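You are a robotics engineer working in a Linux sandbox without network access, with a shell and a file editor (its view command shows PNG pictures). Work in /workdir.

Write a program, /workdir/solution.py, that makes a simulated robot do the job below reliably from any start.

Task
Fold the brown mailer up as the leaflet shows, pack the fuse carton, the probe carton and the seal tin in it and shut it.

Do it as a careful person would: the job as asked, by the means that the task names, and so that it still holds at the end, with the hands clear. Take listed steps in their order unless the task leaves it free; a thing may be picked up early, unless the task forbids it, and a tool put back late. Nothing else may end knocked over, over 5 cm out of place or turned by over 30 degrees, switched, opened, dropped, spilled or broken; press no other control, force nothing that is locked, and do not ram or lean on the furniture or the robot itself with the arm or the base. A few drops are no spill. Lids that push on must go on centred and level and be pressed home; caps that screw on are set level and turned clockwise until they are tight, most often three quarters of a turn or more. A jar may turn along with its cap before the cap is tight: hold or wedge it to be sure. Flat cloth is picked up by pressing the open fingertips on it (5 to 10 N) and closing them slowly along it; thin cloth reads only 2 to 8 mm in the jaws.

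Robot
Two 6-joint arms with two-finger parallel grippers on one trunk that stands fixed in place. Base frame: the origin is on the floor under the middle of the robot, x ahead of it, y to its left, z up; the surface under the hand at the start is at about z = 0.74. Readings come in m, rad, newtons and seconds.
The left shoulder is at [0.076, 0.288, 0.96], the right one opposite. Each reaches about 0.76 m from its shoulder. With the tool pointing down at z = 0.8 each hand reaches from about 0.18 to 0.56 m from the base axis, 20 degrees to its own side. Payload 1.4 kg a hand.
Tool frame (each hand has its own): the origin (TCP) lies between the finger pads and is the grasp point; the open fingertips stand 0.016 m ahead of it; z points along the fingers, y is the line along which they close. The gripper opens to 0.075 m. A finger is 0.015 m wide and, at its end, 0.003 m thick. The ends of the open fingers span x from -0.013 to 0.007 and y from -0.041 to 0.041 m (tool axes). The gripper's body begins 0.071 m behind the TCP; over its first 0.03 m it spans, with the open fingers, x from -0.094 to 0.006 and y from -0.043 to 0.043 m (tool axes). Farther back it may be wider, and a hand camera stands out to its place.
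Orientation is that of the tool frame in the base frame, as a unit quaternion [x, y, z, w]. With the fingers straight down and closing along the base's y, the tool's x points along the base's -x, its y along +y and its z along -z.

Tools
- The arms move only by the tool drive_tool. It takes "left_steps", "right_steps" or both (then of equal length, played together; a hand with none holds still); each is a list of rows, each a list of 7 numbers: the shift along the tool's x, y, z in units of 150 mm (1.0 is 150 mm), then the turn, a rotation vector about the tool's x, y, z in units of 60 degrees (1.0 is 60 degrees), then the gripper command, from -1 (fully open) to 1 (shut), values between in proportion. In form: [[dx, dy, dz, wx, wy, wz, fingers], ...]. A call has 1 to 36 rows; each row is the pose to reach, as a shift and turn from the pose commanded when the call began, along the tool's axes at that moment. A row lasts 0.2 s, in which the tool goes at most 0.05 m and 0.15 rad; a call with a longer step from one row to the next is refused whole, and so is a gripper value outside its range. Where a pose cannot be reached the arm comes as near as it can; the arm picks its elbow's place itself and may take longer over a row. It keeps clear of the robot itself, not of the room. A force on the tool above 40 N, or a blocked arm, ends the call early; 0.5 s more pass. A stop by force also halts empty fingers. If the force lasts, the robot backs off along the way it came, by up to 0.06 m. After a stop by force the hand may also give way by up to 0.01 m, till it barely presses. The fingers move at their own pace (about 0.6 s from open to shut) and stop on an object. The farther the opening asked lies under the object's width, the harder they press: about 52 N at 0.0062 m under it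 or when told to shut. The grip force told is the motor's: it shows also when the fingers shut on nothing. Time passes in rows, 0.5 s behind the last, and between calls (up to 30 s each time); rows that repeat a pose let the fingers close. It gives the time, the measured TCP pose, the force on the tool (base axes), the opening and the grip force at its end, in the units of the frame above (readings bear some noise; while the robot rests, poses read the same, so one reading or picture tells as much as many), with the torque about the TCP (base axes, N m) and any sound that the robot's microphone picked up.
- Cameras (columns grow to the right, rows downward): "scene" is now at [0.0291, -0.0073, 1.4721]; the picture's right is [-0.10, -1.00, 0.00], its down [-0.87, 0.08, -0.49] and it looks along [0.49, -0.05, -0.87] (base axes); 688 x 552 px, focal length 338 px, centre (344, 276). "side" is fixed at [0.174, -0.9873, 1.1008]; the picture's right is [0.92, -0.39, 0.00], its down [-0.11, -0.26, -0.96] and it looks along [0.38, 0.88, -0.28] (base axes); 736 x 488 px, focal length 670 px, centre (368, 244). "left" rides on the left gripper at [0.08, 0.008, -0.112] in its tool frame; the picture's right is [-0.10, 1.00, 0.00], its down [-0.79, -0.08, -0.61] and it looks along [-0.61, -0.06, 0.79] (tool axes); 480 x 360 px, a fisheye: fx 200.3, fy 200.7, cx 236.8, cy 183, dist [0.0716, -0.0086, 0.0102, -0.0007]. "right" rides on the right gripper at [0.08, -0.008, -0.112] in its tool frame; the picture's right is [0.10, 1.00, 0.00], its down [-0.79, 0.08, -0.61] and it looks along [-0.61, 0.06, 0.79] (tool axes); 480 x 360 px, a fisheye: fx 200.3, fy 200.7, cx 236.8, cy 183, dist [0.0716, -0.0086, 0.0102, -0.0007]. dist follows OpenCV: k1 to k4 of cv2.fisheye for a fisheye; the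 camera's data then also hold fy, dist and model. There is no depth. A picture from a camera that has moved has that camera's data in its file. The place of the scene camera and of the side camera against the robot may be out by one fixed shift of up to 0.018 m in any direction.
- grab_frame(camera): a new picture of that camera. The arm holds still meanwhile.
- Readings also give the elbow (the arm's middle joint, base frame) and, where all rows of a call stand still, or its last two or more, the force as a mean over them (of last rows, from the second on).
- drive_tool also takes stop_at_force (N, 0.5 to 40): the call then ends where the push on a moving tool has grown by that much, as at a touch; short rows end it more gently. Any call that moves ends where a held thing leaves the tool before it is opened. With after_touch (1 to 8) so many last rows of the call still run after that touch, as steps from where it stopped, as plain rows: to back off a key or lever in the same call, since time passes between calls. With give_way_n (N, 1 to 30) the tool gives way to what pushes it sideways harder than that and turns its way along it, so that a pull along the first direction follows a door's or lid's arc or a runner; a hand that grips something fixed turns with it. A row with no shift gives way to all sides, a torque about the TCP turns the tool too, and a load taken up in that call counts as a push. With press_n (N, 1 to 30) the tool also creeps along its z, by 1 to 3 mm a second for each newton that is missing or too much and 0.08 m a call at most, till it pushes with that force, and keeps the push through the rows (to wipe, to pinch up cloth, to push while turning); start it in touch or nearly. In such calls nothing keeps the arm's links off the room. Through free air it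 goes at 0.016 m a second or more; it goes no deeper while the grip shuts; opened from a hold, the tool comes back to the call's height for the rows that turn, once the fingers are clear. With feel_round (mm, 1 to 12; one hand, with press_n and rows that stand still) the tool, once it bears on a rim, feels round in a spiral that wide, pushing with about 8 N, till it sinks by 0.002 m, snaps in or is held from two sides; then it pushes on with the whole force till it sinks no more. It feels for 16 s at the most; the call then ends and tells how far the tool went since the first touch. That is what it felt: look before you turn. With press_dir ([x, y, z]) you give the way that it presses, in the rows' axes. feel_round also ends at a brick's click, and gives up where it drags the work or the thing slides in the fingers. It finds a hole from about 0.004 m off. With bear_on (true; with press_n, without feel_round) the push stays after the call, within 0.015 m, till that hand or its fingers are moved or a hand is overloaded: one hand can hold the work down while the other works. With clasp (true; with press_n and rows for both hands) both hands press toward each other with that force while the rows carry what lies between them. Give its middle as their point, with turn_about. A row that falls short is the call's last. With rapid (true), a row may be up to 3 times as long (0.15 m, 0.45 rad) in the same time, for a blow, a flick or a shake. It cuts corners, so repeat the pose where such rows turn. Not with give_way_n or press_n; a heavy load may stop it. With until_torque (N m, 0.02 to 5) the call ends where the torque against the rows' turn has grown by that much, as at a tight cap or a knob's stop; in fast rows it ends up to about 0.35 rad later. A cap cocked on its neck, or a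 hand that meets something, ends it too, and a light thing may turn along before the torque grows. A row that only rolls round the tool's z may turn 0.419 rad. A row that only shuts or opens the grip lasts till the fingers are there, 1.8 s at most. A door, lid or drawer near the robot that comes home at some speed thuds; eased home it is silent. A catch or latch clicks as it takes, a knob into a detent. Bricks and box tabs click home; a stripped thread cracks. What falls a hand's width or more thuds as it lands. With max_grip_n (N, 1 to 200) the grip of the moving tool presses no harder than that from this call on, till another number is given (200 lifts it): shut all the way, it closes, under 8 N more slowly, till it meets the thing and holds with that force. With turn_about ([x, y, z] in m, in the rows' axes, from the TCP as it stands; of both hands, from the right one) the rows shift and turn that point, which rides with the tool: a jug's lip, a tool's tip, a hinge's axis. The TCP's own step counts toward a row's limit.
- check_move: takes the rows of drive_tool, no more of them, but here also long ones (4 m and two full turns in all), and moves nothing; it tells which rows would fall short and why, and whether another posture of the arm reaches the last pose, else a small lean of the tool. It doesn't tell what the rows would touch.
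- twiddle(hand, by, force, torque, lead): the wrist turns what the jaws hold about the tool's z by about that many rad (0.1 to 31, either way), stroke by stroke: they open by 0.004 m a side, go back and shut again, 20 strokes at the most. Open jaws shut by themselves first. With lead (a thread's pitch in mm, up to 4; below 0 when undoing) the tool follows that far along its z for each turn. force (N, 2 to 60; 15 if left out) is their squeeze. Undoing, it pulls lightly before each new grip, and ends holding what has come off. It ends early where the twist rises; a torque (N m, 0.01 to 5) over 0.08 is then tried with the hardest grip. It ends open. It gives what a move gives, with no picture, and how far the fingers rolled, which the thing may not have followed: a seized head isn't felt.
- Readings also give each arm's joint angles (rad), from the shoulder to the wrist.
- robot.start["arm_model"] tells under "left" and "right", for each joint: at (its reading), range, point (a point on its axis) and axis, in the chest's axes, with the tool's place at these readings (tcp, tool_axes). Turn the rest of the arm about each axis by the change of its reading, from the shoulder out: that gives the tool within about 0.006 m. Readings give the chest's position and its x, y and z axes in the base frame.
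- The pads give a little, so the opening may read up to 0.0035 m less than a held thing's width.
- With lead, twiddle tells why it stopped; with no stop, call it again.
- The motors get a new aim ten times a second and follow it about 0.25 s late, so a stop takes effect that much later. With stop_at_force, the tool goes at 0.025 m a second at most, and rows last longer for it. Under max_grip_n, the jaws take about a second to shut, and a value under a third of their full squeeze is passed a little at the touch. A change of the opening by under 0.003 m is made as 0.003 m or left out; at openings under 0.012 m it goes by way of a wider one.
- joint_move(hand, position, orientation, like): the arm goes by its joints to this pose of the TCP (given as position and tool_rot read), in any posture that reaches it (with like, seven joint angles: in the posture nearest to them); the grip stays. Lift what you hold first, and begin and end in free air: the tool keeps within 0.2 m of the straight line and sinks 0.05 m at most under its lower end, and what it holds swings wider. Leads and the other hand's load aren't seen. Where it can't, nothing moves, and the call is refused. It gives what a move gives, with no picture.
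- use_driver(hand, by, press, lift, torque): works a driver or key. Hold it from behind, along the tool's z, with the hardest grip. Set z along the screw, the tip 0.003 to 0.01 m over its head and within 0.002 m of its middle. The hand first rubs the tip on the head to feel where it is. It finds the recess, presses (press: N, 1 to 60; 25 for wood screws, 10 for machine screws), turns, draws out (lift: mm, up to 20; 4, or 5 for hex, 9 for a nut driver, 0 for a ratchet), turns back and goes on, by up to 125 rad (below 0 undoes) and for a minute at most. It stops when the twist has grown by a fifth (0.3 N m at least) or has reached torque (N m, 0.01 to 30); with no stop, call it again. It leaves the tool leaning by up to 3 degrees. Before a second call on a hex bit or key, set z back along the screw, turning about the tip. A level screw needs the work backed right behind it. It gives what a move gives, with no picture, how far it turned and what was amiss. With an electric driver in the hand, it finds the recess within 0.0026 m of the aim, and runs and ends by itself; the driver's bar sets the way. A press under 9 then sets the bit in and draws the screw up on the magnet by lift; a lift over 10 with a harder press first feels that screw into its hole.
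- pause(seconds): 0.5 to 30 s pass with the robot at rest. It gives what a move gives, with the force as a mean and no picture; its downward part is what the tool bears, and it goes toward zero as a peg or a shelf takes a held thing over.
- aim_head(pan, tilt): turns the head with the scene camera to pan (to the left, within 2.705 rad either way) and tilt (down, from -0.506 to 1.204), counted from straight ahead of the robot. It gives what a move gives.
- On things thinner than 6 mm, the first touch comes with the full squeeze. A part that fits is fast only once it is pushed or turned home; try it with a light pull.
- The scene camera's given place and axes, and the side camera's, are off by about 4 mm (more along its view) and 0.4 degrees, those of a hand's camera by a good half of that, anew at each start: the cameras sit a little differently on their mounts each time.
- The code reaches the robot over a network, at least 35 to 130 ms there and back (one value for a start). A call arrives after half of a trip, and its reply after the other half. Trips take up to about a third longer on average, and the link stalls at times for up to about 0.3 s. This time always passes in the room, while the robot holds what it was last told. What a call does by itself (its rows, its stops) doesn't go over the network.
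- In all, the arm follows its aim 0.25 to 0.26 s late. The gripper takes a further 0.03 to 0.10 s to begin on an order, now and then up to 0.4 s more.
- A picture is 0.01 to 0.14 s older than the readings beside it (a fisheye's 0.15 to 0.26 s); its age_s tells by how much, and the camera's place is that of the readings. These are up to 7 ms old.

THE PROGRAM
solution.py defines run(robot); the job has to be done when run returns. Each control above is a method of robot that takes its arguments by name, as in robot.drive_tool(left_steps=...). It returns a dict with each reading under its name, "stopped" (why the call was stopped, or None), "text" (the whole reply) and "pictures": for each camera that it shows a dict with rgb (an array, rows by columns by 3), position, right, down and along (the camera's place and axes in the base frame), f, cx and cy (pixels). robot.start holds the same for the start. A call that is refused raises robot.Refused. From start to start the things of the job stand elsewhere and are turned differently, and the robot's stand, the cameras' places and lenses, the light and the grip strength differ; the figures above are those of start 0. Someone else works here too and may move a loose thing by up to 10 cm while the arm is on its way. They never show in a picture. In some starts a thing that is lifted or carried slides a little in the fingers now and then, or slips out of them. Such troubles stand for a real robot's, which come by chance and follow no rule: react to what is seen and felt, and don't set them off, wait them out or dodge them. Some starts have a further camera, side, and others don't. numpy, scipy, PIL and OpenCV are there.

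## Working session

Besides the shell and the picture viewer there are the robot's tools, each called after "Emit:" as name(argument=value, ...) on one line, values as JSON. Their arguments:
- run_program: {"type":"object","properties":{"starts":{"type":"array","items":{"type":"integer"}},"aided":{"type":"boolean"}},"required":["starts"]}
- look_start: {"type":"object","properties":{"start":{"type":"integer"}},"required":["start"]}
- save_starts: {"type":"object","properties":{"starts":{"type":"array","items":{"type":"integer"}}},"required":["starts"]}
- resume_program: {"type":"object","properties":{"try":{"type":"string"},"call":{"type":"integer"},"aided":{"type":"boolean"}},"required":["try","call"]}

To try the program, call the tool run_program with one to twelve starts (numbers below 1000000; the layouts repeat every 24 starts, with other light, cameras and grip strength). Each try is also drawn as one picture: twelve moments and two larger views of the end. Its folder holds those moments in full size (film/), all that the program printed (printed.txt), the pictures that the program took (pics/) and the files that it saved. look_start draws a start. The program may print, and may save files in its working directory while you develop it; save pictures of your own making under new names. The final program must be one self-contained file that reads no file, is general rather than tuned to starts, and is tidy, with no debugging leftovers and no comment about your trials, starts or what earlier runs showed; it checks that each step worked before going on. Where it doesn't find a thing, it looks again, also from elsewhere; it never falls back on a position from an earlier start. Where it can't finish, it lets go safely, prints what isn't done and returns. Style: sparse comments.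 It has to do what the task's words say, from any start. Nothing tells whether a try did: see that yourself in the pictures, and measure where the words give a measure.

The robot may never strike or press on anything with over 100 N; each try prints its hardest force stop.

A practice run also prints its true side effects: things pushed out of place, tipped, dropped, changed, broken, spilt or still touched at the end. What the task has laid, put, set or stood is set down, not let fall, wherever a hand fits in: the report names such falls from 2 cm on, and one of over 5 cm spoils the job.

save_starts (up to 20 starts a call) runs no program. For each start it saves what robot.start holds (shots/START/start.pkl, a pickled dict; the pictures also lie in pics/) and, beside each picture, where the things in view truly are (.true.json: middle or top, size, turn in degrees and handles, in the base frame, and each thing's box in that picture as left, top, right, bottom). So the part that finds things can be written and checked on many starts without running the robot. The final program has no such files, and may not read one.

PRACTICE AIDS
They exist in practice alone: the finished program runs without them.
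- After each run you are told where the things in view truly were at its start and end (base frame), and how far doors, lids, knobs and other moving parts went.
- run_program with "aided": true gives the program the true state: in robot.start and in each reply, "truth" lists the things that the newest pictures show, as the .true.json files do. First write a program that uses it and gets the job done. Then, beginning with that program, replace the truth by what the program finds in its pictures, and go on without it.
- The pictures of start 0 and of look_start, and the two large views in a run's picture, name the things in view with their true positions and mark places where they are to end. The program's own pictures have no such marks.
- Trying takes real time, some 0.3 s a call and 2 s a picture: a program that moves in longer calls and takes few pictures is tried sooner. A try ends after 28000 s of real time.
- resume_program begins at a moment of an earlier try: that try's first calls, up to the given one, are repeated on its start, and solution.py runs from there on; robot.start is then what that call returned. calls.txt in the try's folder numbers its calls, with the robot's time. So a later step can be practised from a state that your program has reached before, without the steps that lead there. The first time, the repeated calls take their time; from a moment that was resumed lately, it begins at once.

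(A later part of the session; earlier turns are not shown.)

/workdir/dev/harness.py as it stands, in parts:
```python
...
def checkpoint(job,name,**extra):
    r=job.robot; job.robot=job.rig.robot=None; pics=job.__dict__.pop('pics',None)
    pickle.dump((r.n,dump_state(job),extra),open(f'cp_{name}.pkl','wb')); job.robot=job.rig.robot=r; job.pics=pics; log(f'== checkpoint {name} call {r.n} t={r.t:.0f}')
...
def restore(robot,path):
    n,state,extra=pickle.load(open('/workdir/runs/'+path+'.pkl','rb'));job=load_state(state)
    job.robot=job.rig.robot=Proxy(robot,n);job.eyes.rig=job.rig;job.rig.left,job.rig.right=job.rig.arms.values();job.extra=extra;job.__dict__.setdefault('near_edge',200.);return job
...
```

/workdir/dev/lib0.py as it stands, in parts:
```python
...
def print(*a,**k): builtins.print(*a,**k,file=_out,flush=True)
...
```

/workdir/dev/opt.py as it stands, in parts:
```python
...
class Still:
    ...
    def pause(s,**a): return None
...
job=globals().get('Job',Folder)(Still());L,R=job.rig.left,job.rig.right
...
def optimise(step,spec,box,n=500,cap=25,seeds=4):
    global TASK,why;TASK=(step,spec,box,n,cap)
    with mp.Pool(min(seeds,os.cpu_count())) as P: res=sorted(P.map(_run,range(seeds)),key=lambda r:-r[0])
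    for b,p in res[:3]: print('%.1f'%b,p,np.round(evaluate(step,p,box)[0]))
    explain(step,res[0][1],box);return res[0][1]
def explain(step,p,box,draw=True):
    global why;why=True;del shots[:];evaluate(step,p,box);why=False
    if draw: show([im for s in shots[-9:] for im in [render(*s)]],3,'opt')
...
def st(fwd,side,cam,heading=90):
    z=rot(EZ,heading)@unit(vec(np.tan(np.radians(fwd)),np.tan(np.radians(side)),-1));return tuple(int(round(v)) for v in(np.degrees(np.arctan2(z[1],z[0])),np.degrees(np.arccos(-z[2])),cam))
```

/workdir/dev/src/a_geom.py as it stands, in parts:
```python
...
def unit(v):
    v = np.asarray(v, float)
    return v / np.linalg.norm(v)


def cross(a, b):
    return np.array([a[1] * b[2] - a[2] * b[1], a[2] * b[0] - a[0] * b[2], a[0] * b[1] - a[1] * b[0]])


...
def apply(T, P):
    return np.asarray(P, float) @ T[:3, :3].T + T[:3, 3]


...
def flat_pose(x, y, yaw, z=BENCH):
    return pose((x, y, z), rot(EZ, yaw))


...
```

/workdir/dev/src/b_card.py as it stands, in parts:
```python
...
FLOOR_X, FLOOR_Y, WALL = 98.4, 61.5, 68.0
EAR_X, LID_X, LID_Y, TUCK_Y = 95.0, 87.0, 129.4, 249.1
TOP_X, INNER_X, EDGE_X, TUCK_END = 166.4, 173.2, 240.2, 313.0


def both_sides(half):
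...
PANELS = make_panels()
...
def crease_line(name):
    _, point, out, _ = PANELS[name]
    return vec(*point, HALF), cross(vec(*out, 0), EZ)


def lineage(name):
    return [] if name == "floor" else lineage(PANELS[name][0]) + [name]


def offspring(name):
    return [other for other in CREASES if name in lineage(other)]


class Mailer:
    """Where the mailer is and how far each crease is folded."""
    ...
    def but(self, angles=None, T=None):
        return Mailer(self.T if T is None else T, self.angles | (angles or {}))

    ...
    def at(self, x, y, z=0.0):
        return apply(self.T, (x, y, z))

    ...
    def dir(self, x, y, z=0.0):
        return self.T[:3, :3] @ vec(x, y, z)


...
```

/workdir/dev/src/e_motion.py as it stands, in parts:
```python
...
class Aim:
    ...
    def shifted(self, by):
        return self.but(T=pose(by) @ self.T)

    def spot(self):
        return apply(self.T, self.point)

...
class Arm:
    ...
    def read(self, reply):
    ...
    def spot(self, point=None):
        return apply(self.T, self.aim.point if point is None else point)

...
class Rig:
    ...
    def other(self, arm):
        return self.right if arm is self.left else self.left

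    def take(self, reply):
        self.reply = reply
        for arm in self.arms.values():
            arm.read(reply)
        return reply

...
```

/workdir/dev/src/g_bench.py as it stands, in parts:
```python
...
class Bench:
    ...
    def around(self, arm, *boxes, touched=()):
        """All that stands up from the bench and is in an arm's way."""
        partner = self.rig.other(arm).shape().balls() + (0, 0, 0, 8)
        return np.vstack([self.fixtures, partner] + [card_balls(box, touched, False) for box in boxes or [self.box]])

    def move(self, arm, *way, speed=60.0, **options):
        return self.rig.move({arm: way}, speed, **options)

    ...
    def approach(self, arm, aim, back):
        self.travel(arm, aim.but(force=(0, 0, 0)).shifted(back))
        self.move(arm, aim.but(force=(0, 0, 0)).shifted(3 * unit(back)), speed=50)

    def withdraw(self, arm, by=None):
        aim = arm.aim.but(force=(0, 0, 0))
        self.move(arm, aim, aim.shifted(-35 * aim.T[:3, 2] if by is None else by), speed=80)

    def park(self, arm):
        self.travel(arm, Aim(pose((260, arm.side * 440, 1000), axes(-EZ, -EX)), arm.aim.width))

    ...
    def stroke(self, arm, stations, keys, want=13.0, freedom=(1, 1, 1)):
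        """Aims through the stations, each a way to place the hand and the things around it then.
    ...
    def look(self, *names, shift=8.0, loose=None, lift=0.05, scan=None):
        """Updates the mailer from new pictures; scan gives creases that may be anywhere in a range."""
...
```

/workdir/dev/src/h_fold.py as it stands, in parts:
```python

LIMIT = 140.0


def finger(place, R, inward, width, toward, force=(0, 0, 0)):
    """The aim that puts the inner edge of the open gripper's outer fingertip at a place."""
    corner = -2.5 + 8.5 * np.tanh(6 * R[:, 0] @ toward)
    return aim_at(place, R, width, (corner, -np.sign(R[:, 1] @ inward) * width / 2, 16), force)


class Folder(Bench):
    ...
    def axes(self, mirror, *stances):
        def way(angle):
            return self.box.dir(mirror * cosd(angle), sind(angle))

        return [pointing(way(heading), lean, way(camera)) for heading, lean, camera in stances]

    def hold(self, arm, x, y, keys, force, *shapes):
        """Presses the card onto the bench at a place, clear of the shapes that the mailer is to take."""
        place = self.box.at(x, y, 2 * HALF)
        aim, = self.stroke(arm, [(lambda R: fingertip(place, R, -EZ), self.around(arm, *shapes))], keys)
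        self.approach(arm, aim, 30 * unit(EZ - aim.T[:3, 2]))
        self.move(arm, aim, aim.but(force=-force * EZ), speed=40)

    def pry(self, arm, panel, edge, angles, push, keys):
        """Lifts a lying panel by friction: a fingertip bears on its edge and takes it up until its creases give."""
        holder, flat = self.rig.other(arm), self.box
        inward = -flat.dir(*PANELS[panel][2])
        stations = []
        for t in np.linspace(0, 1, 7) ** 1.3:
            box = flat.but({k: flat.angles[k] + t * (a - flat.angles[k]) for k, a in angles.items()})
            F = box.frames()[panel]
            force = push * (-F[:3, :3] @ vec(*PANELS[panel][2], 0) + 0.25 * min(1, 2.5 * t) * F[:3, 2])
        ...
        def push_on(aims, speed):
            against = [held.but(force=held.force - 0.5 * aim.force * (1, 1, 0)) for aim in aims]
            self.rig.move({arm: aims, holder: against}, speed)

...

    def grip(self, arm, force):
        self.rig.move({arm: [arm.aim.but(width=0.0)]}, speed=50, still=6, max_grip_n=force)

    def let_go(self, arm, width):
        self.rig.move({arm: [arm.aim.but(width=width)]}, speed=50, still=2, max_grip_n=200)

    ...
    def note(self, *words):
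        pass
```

Emit:
resume_program(try="016_start23", call=40, aided=true)

```text
start 23: the program crashed; ended at 328 s after 92 calls; force stops 0; side effects: spares box is still touched; picture: runs/023_start23/film.png
truly, at the start (base frame, m): brown mailer middle [0.431, 0.051, 0.741], turned 2.0 degrees; fuse carton middle [0.232, 0.382, 0.748], turned 14.0 degrees; brown mailer inside top [0.431, 0.055, 0.743], turned 2.0 degrees; probe carton middle [0.26, 0.316, 0.75], turned -177.0 degrees; seal tin middle [0.248, -0.416, 0.748], turned -86.0 degrees; brown mailer left front ear middle [0.311, -0.047, 0.741], turned to -0.0 degrees (shut 90.0, open 0.0); brown mailer left lid wing middle [0.313, 0.237, 0.741], turned to 0.0 degrees (shut 90.0, open 0.0); brown mailer left back ear middle [0.305, 0.141, 0.741], turned to 0.0 degrees (shut 90.0, open 0.0); brown mailer left wall top middle [0.261, 0.046, 0.741], turned to 0.0 degrees (shut 90.0, open 0.0); brown mailer left inner wall middle [0.224, 0.045, 0.741], turned to 0.0 degrees (shut 90.0, open 0.0); brown mailer left outer wall middle [0.298, 0.047, 0.741], turned to 0.0 degrees (shut 90.0, open 0.0); brown mailer lid middle [0.425, 0.24, 0.741], turned to -0.0 degrees (shut 90.0, open 0.0); brown mailer front wall middle [0.433, -0.045, 0.741], turned to 0.0 degrees (shut 90.0, open 0.0); brown mailer back wall middle [0.428, 0.146, 0.741], turned to -0.0 degrees (shut 90.0, open 0.0); brown mailer tuck flap middle [0.423, 0.33, 0.741], turned to -0.0 degrees (shut 90.0, open 0.0); brown mailer right lid wing middle [0.538, 0.244, 0.741], turned to 0.0 degrees (shut 90.0, open 0.0)
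truly, at the end (base frame, m): brown mailer middle [0.483, -0.006, 0.741], turned -76.0 degrees; fuse carton middle [0.232, 0.382, 0.748], turned 14.0 degrees; brown mailer inside top [0.486, -0.005, 0.743], turned -76.0 degrees; probe carton middle [0.26, 0.316, 0.75], turned -177.0 degrees; seal tin middle [0.248, -0.416, 0.748], turned -86.0 degrees; brown mailer left outer wall middle [0.45, 0.122, 0.742], turned to 0.0 degrees (shut 90.0, open 0.0); brown mailer left back ear middle [0.521, 0.13, 0.773], turned to -1.1 degrees (shut 90.0, open 0.0); brown mailer back wall middle [0.551, 0.011, 0.775], turned to 75.1 degrees (shut 90.0, open 0.0); brown mailer front wall middle [0.392, -0.029, 0.752], turned to 18.9 degrees (shut 90.0, open 0.0); brown mailer left wall top middle [0.441, 0.159, 0.742], turned to -0.0 degrees (shut 90.0, open 0.0); brown mailer left front ear middle [0.363, 0.09, 0.752], turned to 0.0 degrees (shut 90.0, open 0.0); brown mailer left lid wing middle [0.546, 0.126, 0.866], turned to 0.0 degrees (shut 90.0, open 0.0); brown mailer left inner wall middle [0.432, 0.194, 0.742], turned to -0.0 degrees (shut 90.0, open 0.0); brown mailer lid middle [0.573, 0.017, 0.865], turned to 0.7 degrees (shut 90.0, open 0.0); brown mailer right front ear middle [0.423, -0.148, 0.752], turned to 0.0 degrees (shut 90.0, open 0.0); brown mailer right back ear middle [0.581, -0.107, 0.773], turned to -1.1 degrees (shut 90.0, open 0.0)
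truly, parts that move: brown mailer left front ear turns from 90 (shut) to 0 (open) degrees: -0 at the start, -0 to -0 on the way, 0 at the end; brown mailer left lid wing turns from 90 (shut) to 0 (open) degrees: 0 at the start, 0 to 0 on the way, 0 at the end; brown mailer left back ear turns from 90 (shut) to 0 (open) degrees: 0 at the start, -4.2 to 0 on the way, -1.1 at the end; brown mailer left wall top turns from 90 (shut) to 0 (open) degrees: 0 at the start, 0 to 0 on the way, -0 at the end; brown mailer left inner wall turns from 90 (shut) to 0 (open) degrees: 0 at the start, 0 to 0 on the way, -0 at the end; brown mailer left outer wall turns from 90 (shut) to 0 (open) degrees: 0 at the start, 0 to 0 on the way, 0 at the end; brown mailer lid turns from 90 (shut) to 0 (open) degrees: -0 at the start, -0.4 to 11.2 on the way, 0.7 at the end; brown mailer front wall turns from 90 (shut) to 0 (open) degrees: 0 at the start, 0 to 42.8 on the way, 18.9 at the end
Traceback (most recent call last):
  File "solution.py", line 26, in run
    checkpoint(job,'front'); assert job.box.angles['front']>60
                                    ^^^^^^^^^^^^^^^^^^^^^^^^^^
AssertionError
```

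```bash
cd /workdir; cat runs/023_start23/out.txt | cut -c1-220
```

```text
[44] slid r at [  0.8 -64.8   5.2] off [1.3 3.3 2.1] push [-0.6 -3.9 -7.7] felt [-0.4 -3.4 -7.4] w 0.0
[44]     l at [-123.7  432.2  246.4] off [-0.1  0.5  2.6] push [ 0.1  0.2 -1.4] felt [-0.8 -0.2  1.1] w 75.0
[45] slid box [387, -35, 741] 3.0 0 
[46] slid on r at [  0.4 -67.4   5.2] off [2.2 4.1 2.2] push [-1.1 -4.2 -7. ] felt [-1.7 -3.8 -7.3] w 0.0
[46]     l at [-123.7  432.3  246.4] off [-0.1  0.6  2.5] push [ 0.1  0.2 -1.4] felt [0.1 0.3 0.1] w 75.0
[47] slid on box [387, -37, 741] 3.0 0 
[50] fit  m=1.00 n=171 [383.6 -36.9 740. ] 4.0 | true [387, -38, 741] 3.0 
[57] pry in r at [  23.7 -126.8    0.7] off [-1.3 -1.5  0.2] push [ 0.2  4.8 -3.4] felt [-0.   3.9 -3.4] w 29.6
[57]     l at [ 24.2 -18.    4.7] off [-0.8 -3.   1.7] push [  0.2  -2.1 -17.2] felt [  1.3  -4.3 -18.1] w 0.0
[58] pry in box [387, -38, 741] 3.0 0 
[59] pry up r at [  24.  -109.2   47.5] off [ 0.3 -9.6 -8.4] push [-0.8  9.7 -4.2] felt [ 1.6 10.5 -3.5] w 30.0
[59]     l at [ 25.2 -18.5   5.5] off [ 0.2 -3.5  2.5] push [  0.2  -3.8 -17.2] felt [  0.2  -4.8 -17. ] w 0.0
[60] pry up box [387, -38, 741] 3.0 0 front=43
[66] fit  m=0.99 n=239 [384.1 -36.8 740. ] 4.2 | true [387, -38, 741] 3.0 front=11~2(17)
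== checkpoint pryfront call 66 t=130
[73] pry in l at [ -1.4 309.3   0.6] off [-1.4  0.3  0.1] push [ 0.1 -4.6 -2.9] felt [ 0.4 -4.2 -3.7] w 31.0
[73]     r at [  3.9 195.1   5.4] off [3.9 0.1 2.4] push [ -0.    3.5 -15.4] felt [ -1.5   3.8 -14. ] w 0.0
[74] pry in box [387, -38, 742] 3.0 0 
[75] pry up l at [ -1.6 290.5  45. ] off [-0.2  0.  -1.9] push [-0.3 -8.8 -5.8] felt [ 1.  -8.8 -4.1] w 31.4
[75]     r at [  3.3 195.9   5.8] off [3.3 0.9 2.8] push [ -0.6   4.6 -15.6] felt [ -1.9   3.6 -14.1] w 0.0
[76] pry up box [387, -38, 742] 3.0 0 tuck=45
[84] fit  m=0.98 n=238 [384.  -37.2 740. ] 4.2 | true [386, -38, 741] 3.0 tuck=19~1(19)
== checkpoint pried call 84 t=161
[87] under l at [ -0.6 294.8   5.2] off [-0.6 -1.4 -0.6] push [0.1 1.  1.2] felt [ 0.3 -0.6  0.3] w 36.6
[87]     r at [ 3.4 19.7  3.6] off [ 3.3 -0.6  0.6] push [ -0.2   0.5 -14.6] felt [ -0.4   1.2 -15. ] w 0.0
[88] under box [386, -38, 741] 3.0 0 tuck=19 front=17
[89] creased l at [  1.8  49.4 231.3] off [ 1.8  1.4 -0.8] push [-0.4 -0.4 -0.3] felt [-0.  -1.5 -0.3] w 36.6
[89]     r at [ 3.4 19.7  3.5] off [ 3.3 -0.6  0.6] push [ -0.2   0.5 -14.6] felt [  0.6   1.2 -15. ] w 0.0
[90] creased box [386, -38, 741] 3.0 0 tuck=25 back=80 front=17 lid=11
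[94] fit  m=0.98 n=276 [383.  -36.5 740. ] 4.1 | true [386, -38, 741] 3.0 back=31~1(29) lid=-4~2(-0) tuck=21~1(19)
   stroke right room 13 bend 16 [(73, 65, 173)]
   stroke left room 13 bend 29 [(-87, 73, -170), (-90, 45, 180), (-49, 26, -173)]
[101] creased l at [ -1.2 -39.   86.5] off [-1.2  5.5 -4.1] push [ 0.1 -1.6 -0.8] felt [ 0.8 -3.5 -1. ] w 0.0
[101]     r at [  1.  -49.3   3.1] off [ 1.  -1.3  0.1] push [  0.4   1.4 -17.6] felt [  0.9   2.2 -17.7] w 0.0
[102] creased box [387, -38, 742] 3.0 0 lid=9 front=17 tuck=19 back=136 back_ear-=-4
[109] fit  m=0.98 n=344 [384.3 -36.5 740. ] 4.1 | true [387, -38, 741] 3.0 back=79~1(79) front=12~3(nan) lid=1~1(1) tuck=21~1(19)
== checkpoint back call 109 t=246
[117] fit  m=0.94 n=185 [439.6  -2.8 740. ] -89.9 | true [443, -5, 741] -91.0 back=80~1(nan) lid=-2~1(nan) front=15~1(nan)
== checkpoint turned call 117 t=271
   stroke left room 7 bend 1 [(8, 39, 172)]
[121] fit  m=0.93 n=147 [439.6  -2.7 740. ] -89.9 | true [443, -5, 741] -91.0 front=15~1(17)
   stroke right room 12 bend 18 [(114, 45, 0), (137, 34, 0), (153, 36, 0)]
[124] under r at [  30.6 -116.9    5. ] off [-1.4  0.2  0.7] push [-0.3  0.6 -0.4] felt [-1.1  0.6 -1.8] w 35.0
[124]     l at [-48.9  19.5   4.4] off [ 0.9 -0.5  1.4] push [  0.    0.2 -16.1] felt [  2.1   1.8 -19.9] w 0.0
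[125] under box [443, -5, 741] -91.0 0 front=17 back=79 back_ear-=-1 lid=1
[126] creased r at [ 51.6 -65.7  12.8] off [ 19.6 -45.  -24.9] push [-3.2  7.2 -4.4] felt [-1.7  7.6 -2.5] w 35.6
[126]     l at [-53.4  36.8   4.5] off [-3.5 16.8  1.5] push [ -0.2  -2.2 -13.6] felt [  0.9  -1.6 -15.6] w 0.0
[127] creased box [482, -6, 741] -76.0 0 front=34 back_ear-=-1 back=75 lid=1
[132] fit  m=0.27 n=193 [444.2  -8.6 740. ] -84.1 | true [483, -6, 741] -76.0 front=54~1(19)
== checkpoint front call 132 t=328
```

```bash
cd /workdir; ls runs/023_start23/pics | tail -22 | grep -v json | tr '\n' ' '; ls runs/023_start23/film; tail -12 runs/023_start23/calls.txt | cut -c1-200; cat dev/mont.py
```

```text
117_scene.png 118_left.png 128_left.png 136_scene.png 137_left.png 146_scene.png 150_scene.png 154_right.png 156_right.png 161_scene.png 162_right.png 00_82s.png
01_88s.png
02_105s.png
03_118s.png
04_130s.png
05_155s.png
06_174s.png
07_202s.png
08_246s.png
09_263s.png
10_324s.png
11_328s.png
121 280.0 s grab_frame
122 286.2 s drive_tool
123 287.6 s drive_tool
124 289.3 s drive_tool
125 289.4 s grab_frame
126 293.0 s drive_tool
127 293.0 s grab_frame
128 323.6 s pause
129 326.2 s drive_tool
130 328.3 s drive_tool
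131 328.3 s grab_frame
132 328.4 s grab_frame
import sys,glob
from PIL import Image,ImageDraw
import numpy as np
# mont.py run_glob cols width names...   name may be  007_side or 007_side:x0,y0,x1,y1
d=sorted(glob.glob('/workdir/runs/'+sys.argv[1]+'*'))[-1];cols=int(sys.argv[2]);w=int(sys.argv[3]);ims=[]
for n in sys.argv[4:]:
    n,_,c=n.partition(':')
    for f in sorted(glob.glob(f'{d}/pics/{n}*.png'))or sorted(glob.glob(f'{d}/{n}*.png')):
        im=Image.open(f).convert('RGB')
        if c: im=im.crop(tuple(map(int,c.split(','))))
        im=Image.fromarray((255*(np.array(im)/255)**.7).astype('u1')).resize((w,int(w*im.height/im.width)),Image.LANCZOS)
        ImageDraw.Draw(im).text((3,3),f.split('/')[-1][:-4],fill=(255,0,0),font_size=16);ims.append(im)
h=max(i.height for i in ims);W=Image.new('RGB',(cols*w,h*((len(ims)+cols-1)//cols)))
for i,im in enumerate(ims):W.paste(im,(i%cols*w,i//cols*h))
W.save('/workdir/pics/m.png');print(d,len(ims),W.size)
```

View /workdir/runs/023_start23/film.png

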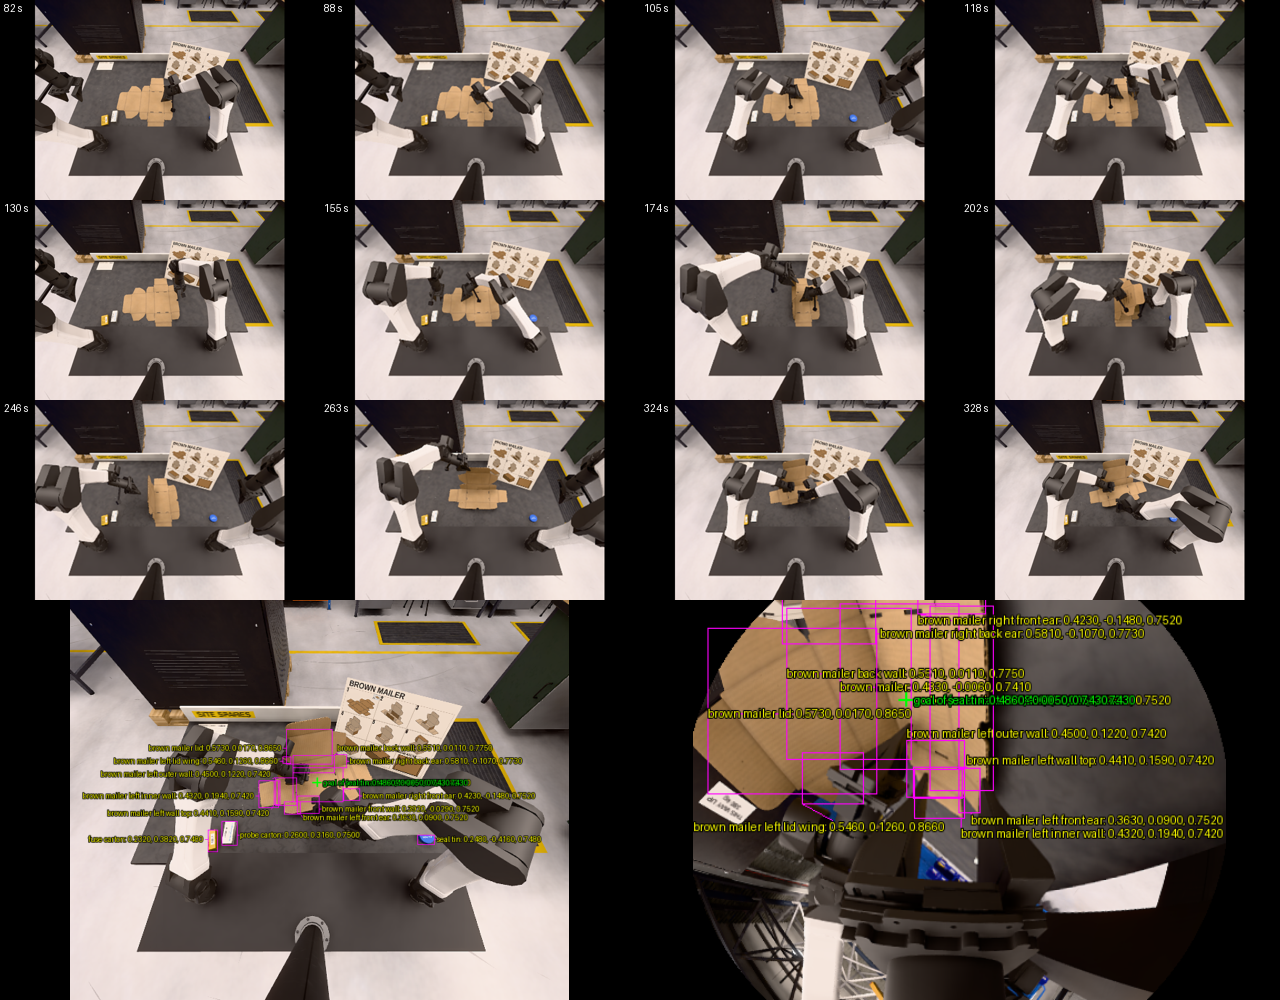

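```bash
cd /workdir; python3 dev/mont.py 023 3 560 154_right 156_right film/10:200,130,520,370
```

```text
/workdir/runs/023_start23 3 (1680, 420)
```

View /workdir/pics/m.png

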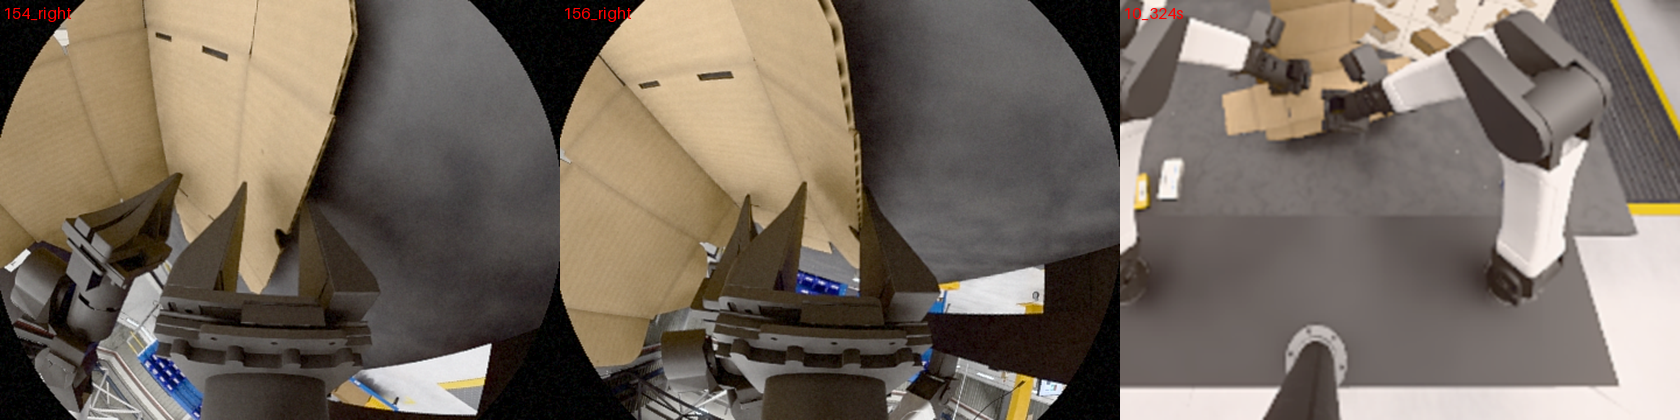

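```bash
cd /workdir
python3 - <<'E'
s=open('dev/src/h_fold.py').read()
a=s.index('    def pry(');b=s.index('    def grip(')
new='''    def push_on(self, arm, aims, speed, **options):
        """Moves a hand that pushes on the card; the other, if it holds the card down, pushes back."""
        holder, ways = self.rig.other(arm), {arm: aims}
        if holder.aim.force[2] < -5:
            ways[holder] = [holder.aim.but(force=holder.aim.force * EZ - 0.5 * aim.force * (1, 1, 0)) for aim in aims]
        return self.rig.move(ways, speed, **options)

    def pry(self, arm, panel, edge, angles, push, keys):
        """Lifts a lying panel by friction: a fingertip bears on its edge and takes it up until its creases give."""
        flat = self.box
        inward = -flat.dir(*PANELS[panel][2])
        stations = []
        for t in np.linspace(0, 1, 7) ** 1.3:
            box = flat.but({k: flat.angles[k] + t * (a - flat.angles[k]) for k, a in angles.items()})
            F = box.frames()[panel]
            force = push * (-F[:3, :3] @ vec(*PANELS[panel][2], 0) + 0.25 * min(1, 2.5 * t) * F[:3, 2])
            stations.append((partial(finger, apply(F, (*edge, 0.5)), inward=inward, width=30, toward=-EZ, force=force),
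                             self.around(arm, box, touched=[name for k in angles for name in offspring(k)])))
        way = self.stroke(arm, stations, keys, freedom=(0.3, 0.3, 0.3))
        first = way[0].but(force=-3 * EZ)
        self.approach(arm, first.shifted(-7 * inward), 25 * EZ)
        self.move(arm, first.shifted(-7 * inward), speed=20)
        self.push_on(arm, [first.shifted(4 * inward), first.shifted(4 * inward).but(force=4.5 * inward - 3 * EZ)], 20)
        self.note("pry in", arm)
        miss = arm.spot() - first.spot()
        if miss @ inward < 9:
            way = [aim.shifted(miss) for aim in way]
            self.push_on(arm, [way[0].but(force=way[0].force - 2 * EZ)] + way[1:], 40)
            self.note("pry up", arm)
        off = arm.aim.but(force=(0, 0, 0))
        self.push_on(arm, [off, off.shifted(-12 * unit(arm.aim.force) + 4 * EZ)], 50)
        self.box = flat.but({k: max(flat.angles[k], 0.5 * (a - 18)) for k, a in angles.items()})

    def resistance(self, box, crease, panel, spot):
        """The push on a panel that keeps its crease folded as in box."""
        point, axis = crease_line(crease)
        frames = box.frames()
        normal, F = frames[panel][:3, 2], frames[crease]
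        lever = cross(apply(frames[panel], (*spot, 0)) - apply(F, point), normal) @ (F[:3, :3] @ axis)
        strain = np.clip((box.angles[crease] - self.box.angles[crease]) / 28, 0, 1)
        return strain * YIELD * crease_length(crease) / max(lever, 40) * normal

    def sweep_way(self, arm, crease, panel, spot, angles, keys, bent=None):
        """Aims for the shut fingertips that push a panel round its crease through the given angles."""
        stations = []
        for a in angles:
            box = self.box.but({crease: a} | (bent or {}))
            F, force = box.frames()[panel], self.resistance(box, crease, panel, spot)
            stations.append((partial(fingertip, apply(F, (*spot, 0)), toward=F[:3, 2], force=force),
                             self.around(arm, box, touched=offspring(crease))))
        return self.stroke(arm, stations, keys)

    def crease(self, arm, crease, panel, spot, keys, dwell, end=LIMIT, bent=None):
        """Folds a panel as far as it goes and keeps it there, so that it springs back to about upright."""
        angles = np.linspace(self.box.angles[crease] - 6, end, 12)
        way = self.sweep_way(arm, crease, panel, spot, angles, keys, bent)
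        out = unit(way[0].spot() - way[1].spot()) - way[0].T[:3, 2]
        self.approach(arm, way[0], 22 * unit(out * (1, 1, 0) + max(out[2], 0) * EZ))
        self.fold_along(arm, way, angles, crease, dwell)

    def fold_along(self, arm, way, angles, crease, dwell):
        self.push_on(arm, way + [way[-1].but(force=1.25 * way[-1].force)], 60)
        self.note("creased", arm)
        if dwell:
            self.rig.take(self.robot.pause(seconds=float(dwell)))
        rest = 0.6 * angles[-1] - 14 + 1.5 * np.sqrt(dwell)
        back = [aim.but(force=aim.force * max(a - rest, 0) / (angles[-1] - rest))
                for aim, a in zip(way, angles) if a > rest - 22]
        self.push_on(arm, back[::-1], 80)
        self.box = self.box.but({crease: rest})
        self.withdraw(arm)

    def get_under(self, arm, crease, panel, spot, angles, keys, bent=None):
        """Slips the open gripper's outer finger under a raised edge; gives the aims that take it round a crease."""
        inward, stations = -self.box.dir(*PANELS[panel][2]), []
        for a in angles:
            share = min(1, (a - angles[0]) / 25)
            box = self.box.but({crease: a} | {k: self.box.angles[k] * (1 - share) + b * share for k, b in (bent or {}).items()})
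            F = box.frames()[panel]
            place, force = apply(F, (*spot, 0 if stations else -10)), self.resistance(box, crease, panel, spot)
            place[2] = max(place[2], BENCH + 4)
            stations.append((partial(finger, place, inward=inward, width=36, toward=F[:3, 2] - EZ, force=force),
                             self.around(arm, box, touched=offspring(crease))))
        way = self.stroke(arm, stations, keys, freedom=(0.5, 0.5, 0.5))
        outside = way[0].shifted(-26 * inward + 2 * EZ)
        self.approach(arm, outside, 25 * EZ - 10 * inward)
        self.move(arm, outside, way[0], speed=30)
        self.note("under", arm)
        return way

    def roll_way(self, arm, m, y, keys):
        """Aims with which the inner finger rolls a side's inner wall over the ears while the outer one backs the wall."""
        outer, top, inner = (name + SIDE[m] for name in ("outer", "top", "inner"))
        up, over = self.box.angles[outer], self.box.angles[top] + self.box.angles[inner]
        shapes = [(up - 9, over - 4)] + list(zip(np.linspace(up, 90, 4), np.linspace(over, 60, 4)))
        shapes += [(90, fold) for fold in range(75, 181, 15)]

        def straddle(place, span, force, R):
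            width = np.clip(span / abs(R[:, 1] @ self.box.dir(1, 0)), 0, OPEN)
            return finger(place, R, self.box.dir(m, 0), width, -EZ, force)

        stations = []
        for rise, fold in shapes:
            first = min(fold, 45 + fold / 4)
            box = self.box.but({outer: rise, top: first, inner: fold - first})
            F, lever = box.frames()[inner], np.interp(fold, (90, 180), (50, 42))
            place = apply(F, (m * (INNER_X + lever), y, np.interp(fold, (60, 90), (-3, 0))))
            span = FLOOR_X + np.interp(fold, (60, 80, 120), (120, 16, 2)) - (place - box.at(0, 0)) @ box.dir(m, 0)
            force = np.interp(rise - up, (0, 30), (0, 1)) * np.interp(fold, (45, 90), (2, 3.4)) * F[:3, 2]
            force = force if fold < 90 else force * EZ
            ears = {name + SIDE[m]: max(rise, box.angles[name + SIDE[m]]) for name in ("front_ear", "back_ear")}
            stations.append((partial(straddle, place, span, force),
                             self.around(arm, box.but(ears), touched=offspring(outer) + list(ears))))
        return self.stroke(arm, stations, keys, freedom=(0.5, 0.5, 0.2))

'''
s=s[:a]+new+s[b:]
s=s.replace("LIMIT = 140.0\n","LIMIT = 140.0\nYIELD = 1.5  # N mm for each mm of crease\n")
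open('dev/src/h_fold.py','w').write(s)
s=open('dev/src/b_card.py').read()
s=s.replace('''def lineage(name):''','''def crease_length(name):
    return np.ptp(np.array(PANELS[name][3]) @ crease_line(name)[1][:2])


def lineage(name):''').replace('''TUCK_END = 166.4, 173.2, 240.2, 313.0
''','''TUCK_END = 166.4, 173.2, 240.2, 313.0
SIDE = {1: "+", -1: "-"}
''')
open('dev/src/b_card.py','w').write(s)
E
cat > dev/o_front.py <<'E'
exec(open('/workdir/dev/opt.py').read())
box=Mailer(flat_pose(440,0,-90),dict(back=78,lid=1,tuck=18,front=17))
def lift(at,hold,x,keys):
    job.hold(L,*at,job.axes(1,hold),12,job.box.but(dict(front=140)))
    job.get_under(R,'front','front',(x,-116),np.linspace(17,140,10),job.axes(1,*[st(*k) for k in keys]))
p=optimise(lift,dict(at=((-8,15),(8,6),(1.5,.3)),hold=((-10,45,172),(40,15,40),.2),x=(24,3,1),keys=(((50,20,0),(35,25,0),(25,25,0)),((4,15,5),(15,15,10),(15,15,10)),.5)),box,300,cap=20,seeds=2);print([st(*k) for k in p['keys']])
E
cd dev; time OMP_NUM_THREADS=1 python3 o_front.py
```

```text
-2.0 {'at': [-5, 19], 'hold': [27, 40, 226], 'x': 24, 'keys': [[46, 19, -2], [20, 43, 0], [27, 47, -2]]} [0. 3.]
-6.3 {'at': [-9, 3], 'hold': [15, 53, 236], 'x': 24, 'keys': [[46, 19, -4], [28, 19, -2], [28, 26, 2]]} [-6.  7.]
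   left [0] worst: joint 4 202 furn 33 partner 414 fixt 178
   right [ 6 11 12 14 16 15 15  8  4  3] worst: joint 2 144 furn 50 partner 3 fixt 199
[(108, 47, -2), (159, 45, 0), (155, 50, -2)]
real	0m12.690s
user	0m23.720s
sys	0m0.126s
```

```bash
cd /workdir; cat > dev/o_front.py <<'E'
exec(open('/workdir/dev/opt.py').read())
box=Mailer(flat_pose(440,0,-90),dict(back=78,lid=1,tuck=18,front=17))
def lift(d,y,hold,x,keys):
    job.hold(L,x-d,y,job.axes(1,hold),12,job.box.but(dict(front=138)))
    job.get_under(R,'front','front',(x,-116),np.linspace(17,138,10),job.axes(1,*[st(*k) for k in keys]))
for x in (-28,28,60):
    p=optimise(lift,dict(d=(30,10,1),y=(18,8,.1),hold=((10,45,180),(40,15,50),.1),x=(x,4,1),keys=(((50,20,0),(35,25,0),(25,25,0)),((4,15,5),(15,15,10),(15,15,10)),.3)),box,700,cap=20,seeds=2);print([st(*k) for k in p['keys']])
E
cd dev; time OMP_NUM_THREADS=1 python3 o_front.py
```

```text
4.9 {'d': 37, 'y': 27, 'hold': [14, 45, 197], 'x': -28, 'keys': [[45, 6, -1], [38, 36, -8], [27, 49, 8]]} [6. 7.]
2.4 {'d': 32, 'y': 29, 'hold': [30, 52, 228], 'x': -29, 'keys': [[44, 21, -2], [36, 25, -2], [21, 40, -1]]} [ 1. 11.]
   left [6] worst: joint 4 157 furn 18 partner 452 fixt 227
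   right [ 9 11 13 15 17 17 18 14  8  7] worst: joint 2 155 furn 57 partner 7 fixt 207
[(96, 45, -1), (133, 47, -8), (156, 52, 8)]
3.1 {'d': 35, 'y': 28, 'hold': [11, 49, 183], 'x': 29, 'keys': [[48, -14, 3], [34, 45, -2], [29, 49, -17]]} [6. 7.]
1.2 {'d': 35, 'y': 19, 'hold': [18, 43, 212], 'x': 29, 'keys': [[47, 11, -5], [37, 35, -1], [20, 51, 4]]} [2. 5.]
   left [6] worst: joint 4 154 furn 6 partner 425 fixt 193
   right [ 8 12 14 15 16 14 11  7  8 10] worst: joint 2 125 furn 60 partner 7 fixt 228
[(77, 49, 3), (146, 50, -2), (154, 52, -17)]
5.0 {'d': 38, 'y': 27, 'hold': [10, 47, 180], 'x': 59, 'keys': [[45, 10, 0], [41, 40, -7], [23, 56, -14]]} [7. 9.]
3.0 {'d': 34, 'y': 18, 'hold': [20, 43, 213], 'x': 59, 'keys': [[47, 6, -4], [27, 40, -1], [36, 45, -12]]} [4. 5.]
   left [7] worst: joint 4 163 furn 12 partner 409 fixt 170
   right [ 9 12 14 16 16 10  9  9 11 15] worst: joint 2 110 furn 9 partner 68 fixt 369
[(100, 45, 0), (134, 50, -7), (164, 57, -14)]
real	1m24.186s
user	2m44.388s
sys	0m0.122s
```

```bash
cd /workdir; cat > dev/o_side.py <<'E'
exec(open('/workdir/dev/opt.py').read())
ears={k+t:78 for k in('front_ear','back_ear') for t in '+-'}
box=Mailer(flat_pose(440,0,-90),dict(back=74,lid=1,tuck=18,front=76)|ears)
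def roll(at,hold,keys,y):
    job.hold(L,*at,job.axes(1,hold),12,job.box,job.box.but({'outer+':90,'top+':45,'inner+':45}),job.box.but({'outer-':90,'top-':90,'inner-':90}))
    job.box=job.box.but({'outer+':42,'top+':30})
    job.roll_way(R,1,y,job.axes(1,*[st(*k,heading=180) for k in keys]))
p=optimise(roll,dict(at=((-10,0),(15,6),(.5,1)),hold=((20,25,200),(40,15,50),.1),y=(-5,6,1),keys=(((35,-20,-90),(22,-20,-90),(18,-20,-90),(0,-20,-90)),((8,10,1),(5,10,1),(4,10,1),(1,10,1)),.3)),box,600,cap=20,seeds=2);print([st(*k,heading=180) for k in p['keys']])
def under(keys,y):
    job.hold(L,*p['at'],job.axes(1,p['hold']),12)
    job.box=job.box.but({'top+':17})
    job.pry(R,'inner+',(EDGE_X,0),{'top+':46},10,job.axes(1,(180,5,-90),(180,-10,-90))) if why else 0
    job.get_under(R,'outer+','inner+',(222,y),np.linspace(0,90,10),job.axes(1,*[st(*k,heading=180) for k in keys]),{'top+':40})
Arm.spot=lambda arm,p=None:arm.aim.spot()
q=optimise(under,dict(y=(0,5,1),keys=(((50,-10,-90),(45,-20,-90),(35,-20,-90)),((4,10,3),(10,10,10),(10,10,10)),.3)),box,200,cap=20,seeds=2);print([st(*k,heading=180) for k in q['keys']])
E
cd dev; time OMP_NUM_THREADS=1 python3 o_side.py
```

```text
15.6 {'at': [-4, -1], 'hold': [50, 30, 269], 'y': -5, 'keys': [[45, -24, -89], [21, -25, -90], [17, -16, -90], [1, -27, -90]]} [17. 15.]
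15.4 {'at': [-15, 0], 'hold': [2, 40, 181], 'y': -6, 'keys': [[42, -17, -90], [19, -18, -90], [18, -19, -90], [0, -20, -90]]} [14. 14.]
   left [17] worst: joint 2 218 furn 60 partner 378 fixt 180
   right [15 16 19 21 21 19 17 17 17 18 17 16 15] worst: joint 4 129 furn 88 partner 257 fixt 113
[(156, 48, -89), (129, 31, -90), (137, 23, -90), (92, 27, -90)]
17.0 {'y': -1, 'keys': [[54, -10, -90], [49, -18, -93], [34, -21, -89]]} [18. 16.]
17.0 {'y': -1, 'keys': [[54, -9, -91], [48, -18, -89], [38, -20, -89]]} [18. 15.]
   left [18] worst: joint 2 218 furn 60 partner 378 fixt 180
   right [14 14 14 14 12  5  4] worst: joint 3 94 furn 118 partner 116 fixt 58
   right [19 16 16 16 16 16 16 16 16 16] worst: joint 4 105 furn 71 partner 261 fixt 76
[(173, 54, -90), (164, 50, -93), (150, 38, -89)]
real	0m41.424s
user	1m20.323s
sys	0m0.106s
```

```bash
cd /workdir; cat > solution.py <<'E'
exec(open('/workdir/dev/harness.py').read())
def run(robot):
    job=restore(robot,'023_start23/cp_turned'); rig=job.rig; L,R=rig.left,rig.right
    job.hold(L,21,27,job.axes(1,(10,47,180)),16,job.box.but(dict(front=138)))
    angles=np.linspace(job.box.angles['front'],138,12)
    way=job.get_under(R,'front','front',(59,-116),angles,job.axes(1,(100,45,0),(134,50,-7),(164,57,-14)))
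    job.fold_along(R,way,angles,'front',30)
    job.look('scene','right',scan=dict(front=(0,100)))
    checkpoint(job,'front'); assert job.box.angles['front']>60
    for arm,m,tag in ((R,1,'+'),(L,-1,'-')):
        other=rig.other(arm)
        if m<0: job.withdraw(arm); job.park(arm)
        else: job.withdraw(other)
        job.hold(other,-m*4,0,job.axes(m,(50,30,269)),14)
        for name,y,keys in (('front_ear',-82,((170,60,-56),(158,57,-76),(169,40,-90))),('back_ear',82,((167,59,-87),(131,38,-102),(108,29,-113)))):
            job.crease(arm,name+tag,name+tag,(m*140,y),job.axes(m,*keys),5)
            job.look('scene',arm.name,scan={name+tag:(0,100)},loose=dict(front=4,back=4))
    job.withdraw(R); job.park(L); job.park(R); job.look(loose=dict(front=4,back=4)); checkpoint(job,'ears')
    m,arm,tag=1,R,'+'
    job.hold(L,-4,0,job.axes(1,(50,30,269)),16,job.box,job.box.but({'outer+':90,'top+':45,'inner+':45}))
    job.pry(R,'inner+',(EDGE_X,0),{'top+':50},10,job.axes(1,(112,13,-90),(50,15,-90)))
    job.withdraw(R,job.box.dir(40,0,10)); job.look('scene','right',scan={'top+':(0,40)},loose={'outer+':3}); checkpoint(job,'pryside')
    angles=np.linspace(job.box.angles['outer+'],90,10)
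    way=job.get_under(R,'outer+','inner+',(222,0),angles,job.axes(1,(173,54,-90),(164,50,-93),(150,38,-89)),{'top+':40})
    job.fold_along(R,way,angles,'outer+',3)
    job.look('scene','right',scan={'outer+':(10,70),'top+':(0,60)}); checkpoint(job,'lifted')
    way=job.roll_way(R,1,-5,job.axes(1,(156,48,-89),(129,31,-90),(137,23,-90),(92,27,-90)))
    job.approach(R,way[0],job.box.dir(25,0,10))
    for a,b in((0,5),(5,7),(7,9),(9,11),(11,13)):
        job.push_on(R,way[a:b],40); job.note('roll',R)
    job.grip(R,40); job.note('squeezed',R); job.let_go(R,40); job.note('let go',R)
    job.box=job.box.but({'outer+':90,'top+':90,'inner+':90})
    job.withdraw(R,job.box.dir(0,-15,70)); job.park(R); job.note('end'); checkpoint(job,'side1')
E
cd dev; DOG=200 timeout 220 python3 mock.py 23 | grep -v " at \[" | tail -22
```

```text
 left room 13 bend 1 [(50, 30, -91)]
   stroke right room 13 bend 23 [(112, 13, -90), (50, 15, -90)]
[188] pry in box [431, 51, 741] 2.0 0 
[192] fit  m=1.00 n=345 [438.8  -2.6 740. ] -89.9 | true [431, 51, 741] 2.0 top+=17~1(nan) outer+=-0~1(nan)
== checkpoint pryside call 192 t=177
[196] under box [431, 51, 741] 2.0 0 
[198] creased box [431, 51, 741] 2.0 0 
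[203] fit  m=1.00 n=340 [438.2  -2.4 740. ] -90.0 | true [431, 51, 741] 2.0 outer+=43~0(nan) top+=16~0(nan)
== checkpoint lifted call 203 t=195
   stroke right room 13 bend 20 [(156, 48, -89), (129, 31, -90), (137, 23, -90), (92, 27, -90)]
[207] roll box [431, 51, 741] 2.0 0 
[209] roll box [431, 51, 741] 2.0 0 
[211] roll box [431, 51, 741] 2.0 0 
[213] roll box [431, 51, 741] 2.0 0 
[215] roll box [431, 51, 741] 2.0 0 
[217] squeezed box [431, 51, 741] 2.0 0 
[219] let go box [431, 51, 741] 2.0 0 
[222] end box [431, 51, 741] 2.0 0 
== checkpoint side1 call 222 t=218
 cpu 17.32241988182068
```

```bash
cd /workdir/dev; cat > t.py <<'E'
exec(open('/workdir/dev/opt.py').read())
ears={k+t:78 for k in('front_ear','back_ear') for t in '+-'}
box=Mailer(flat_pose(440,0,-90),dict(back=78,lid=1,tuck=18,front=76)|ears)
Arm.spot=lambda arm,p=None:arm.aim.spot()
def pry(keys):
    job.hold(L,-4,0,job.axes(1,(50,30,269)),12)
    job.pry(R,'inner+',(EDGE_X,0),{'top+':50},10,job.axes(1,*[st(*k,heading=180) for k in keys]))
for keys in ([(5,-12,-90),(-10,-12,-90)],[(5,-20,-90),(-4,-20,-90)],[(8,-15,-90),(3,-20,-90)]):
    explain(pry,dict(keys=keys),box);print([st(*k,heading=180) for k in keys])
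E
python3 t.py
```

```text
   left [14] worst: joint 2 218 furn 60 partner 379 fixt 179
   right [44 14 14 14 14  8  6] worst: joint 3 142 furn 120 partner 105 fixt 91
[(112, 13, -90), (50, 15, -90)]
   left [14] worst: joint 2 218 furn 60 partner 379 fixt 179
   right [45 14 14 14 14 15 15] worst: joint 2 179 furn 74 partner 175 fixt 117
[(104, 21, -90), (79, 20, -90)]
   left [14] worst: joint 2 218 furn 60 partner 379 fixt 179
   right [50 14 14 14 15 15 15] worst: joint 2 194 furn 74 partner 187 fixt 102
[(118, 17, -90), (98, 20, -90)]
```

```bash
cd /workdir; sed -i 's/(112,13,-90),(50,15,-90)/(104,21,-90),(79,20,-90)/' solution.py; cd dev; DOG=200 timeout 220 python3 mock.py 23 | tail -1; grep stroke /tmp/mock/out.txt
```

```text
 cpu 17.413599729537964
   stroke left room 13 bend 21 [(10, 47, 180)]
   stroke right room 5 bend 12 [(100, 45, 0), (134, 50, -7), (164, 57, -14)]
   stroke left room 13 bend 8 [(50, 30, -91)]
   stroke right room 12 bend 2 [(170, 60, -56), (158, 57, -76), (169, 40, -90)]
   stroke right room 7 bend 11 [(167, 59, -87), (131, 38, -102), (108, 29, -113)]
   stroke right room 13 bend 16 [(130, 30, -89)]
   stroke left room 12 bend 9 [(10, 60, -124), (22, 57, -104), (11, 40, -90)]
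   stroke left room 8 bend 23 [(13, 59, -93), (49, 38, -78), (72, 29, -67)]
   stroke left room 13 bend 1 [(50, 30, -91)]
   stroke right room 13 bend 30 [(156, 48, -89), (129, 31, -90), (137, 23, -90), (92, 27, -90)]
```

Emit:
resume_program(try="023_start23", call=117, aided=true)

```text
start 23: the program crashed; ended at 281 s after 3 calls; force stops 0; side effects: spares box is still touched; picture: runs/024_start23/film.png
truly, at the start (base frame, m): brown mailer middle [0.431, 0.051, 0.741], turned 2.0 degrees; fuse carton middle [0.232, 0.382, 0.748], turned 14.0 degrees; brown mailer inside top [0.431, 0.055, 0.743], turned 2.0 degrees; probe carton middle [0.26, 0.316, 0.75], turned -177.0 degrees; seal tin middle [0.248, -0.416, 0.748], turned -86.0 degrees; brown mailer left front ear middle [0.311, -0.047, 0.741], turned to -0.0 degrees (shut 90.0, open 0.0); brown mailer left lid wing middle [0.313, 0.237, 0.741], turned to 0.0 degrees (shut 90.0, open 0.0); brown mailer left back ear middle [0.305, 0.141, 0.741], turned to 0.0 degrees (shut 90.0, open 0.0); brown mailer left wall top middle [0.261, 0.046, 0.741], turned to 0.0 degrees (shut 90.0, open 0.0); brown mailer left inner wall middle [0.224, 0.045, 0.741], turned to 0.0 degrees (shut 90.0, open 0.0); brown mailer left outer wall middle [0.298, 0.047, 0.741], turned to 0.0 degrees (shut 90.0, open 0.0); brown mailer lid middle [0.425, 0.24, 0.741], turned to -0.0 degrees (shut 90.0, open 0.0); brown mailer front wall middle [0.433, -0.045, 0.741], turned to 0.0 degrees (shut 90.0, open 0.0); brown mailer back wall middle [0.428, 0.146, 0.741], turned to -0.0 degrees (shut 90.0, open 0.0); brown mailer tuck flap middle [0.423, 0.33, 0.741], turned to -0.0 degrees (shut 90.0,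 open 0.0); brown mailer right lid wing middle [0.538, 0.244, 0.741], turned to 0.0 degrees (shut 90.0, open 0.0)
truly, at the end (base frame, m): brown mailer middle [0.443, -0.005, 0.741], turned -91.0 degrees; fuse carton middle [0.232, 0.382, 0.748], turned 14.0 degrees; brown mailer inside top [0.447, -0.005, 0.743], turned -91.0 degrees; probe carton middle [0.26, 0.316, 0.75], turned -177.0 degrees; seal tin middle [0.248, -0.416, 0.748], turned -86.0 degrees; brown mailer back wall middle [0.511, -0.006, 0.775], turned to 78.7 degrees (shut 90.0, open 0.0); brown mailer right back ear middle [0.51, -0.129, 0.773], turned to -1.1 degrees (shut 90.0, open 0.0); brown mailer right outer wall middle [0.441, -0.138, 0.742], turned to 0.4 degrees (shut 90.0, open 0.0); brown mailer lid middle [0.529, -0.007, 0.867], turned to 1.2 degrees (shut 90.0, open 0.0); brown mailer front wall middle [0.349, -0.004, 0.751], turned to 16.8 degrees (shut 90.0, open 0.0); brown mailer left back ear middle [0.514, 0.116, 0.773], turned to -1.1 degrees (shut 90.0, open 0.0); brown mailer left outer wall middle [0.445, 0.127, 0.742], turned to 0.0 degrees (shut 90.0, open 0.0); brown mailer right lid wing middle [0.527, -0.119, 0.868], turned to 0.0 degrees (shut 90.0, open 0.0); brown mailer right wall top middle [0.44, -0.175, 0.742], turned to -0.0 degrees (shut 90.0, open 0.0); brown mailer right front ear middle [0.348, -0.126, 0.751], turned to 0.0 degrees (shut 90.0, open 0.0); brown mailer left lid wing middle [0.53, 0.106, 0.868], turned to 0.0 degrees (shut 90.0, open 0.0)
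truly, parts that move: brown mailer left front ear turns from 90 (shut) to 0 (open) degrees: -0 at the start, -0 to -0 on the way, 0 at the end; brown mailer left lid wing turns from 90 (shut) to 0 (open) degrees: 0 at the start, 0 to 0 on the way, 0 at the end; brown mailer left back ear turns from 90 (shut) to 0 (open) degrees: 0 at the start, -4.2 to 0 on the way, -1.1 at the end; brown mailer left wall top turns from 90 (shut) to 0 (open) degrees: 0 at the start, 0 to 0 on the way, -0 at the end; brown mailer left inner wall turns from 90 (shut) to 0 (open) degrees: 0 at the start, 0 to 0 on the way, -0 at the end; brown mailer left outer wall turns from 90 (shut) to 0 (open) degrees: 0 at the start, 0 to 0 on the way, 0 at the end; brown mailer lid turns from 90 (shut) to 0 (open) degrees: -0 at the start, -0.4 to 11.2 on the way, 1.2 at the end; brown mailer front wall turns from 90 (shut) to 0 (open) degrees: 0 at the start, 0 to 42.8 on the way, 16.8 at the end
Traceback (most recent call last):
  File "solution.py", line 6, in run
    way=job.get_under(R,'front','front',(59,-116),angles,job.axes(1,(100,45,0),(134,50,-7),(164,57,-14)))
  File "/workdir/dev/src/h_fold.py", line 115, in get_under
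    way = self.stroke(arm, stations, keys, freedom=(0.5, 0.5, 0.5))
  File "<string>", line 61, in _logged_stroke
  File "/workdir/dev/src/g_bench.py", line 101, in stroke
    raise Failed(f"the {arm.name} hand has no room")
<run_path>.Failed: the right hand has no room
```

```bash
cd /workdir; cat runs/024_start23/out.txt | cut -c1-220
```

```text
   stroke left room 13 bend 21 [(10, 47, 180)]
   stroke right room -8 bend 27 [(100, 45, 0), (134, 50, -7), (164, 57, -14)]
```

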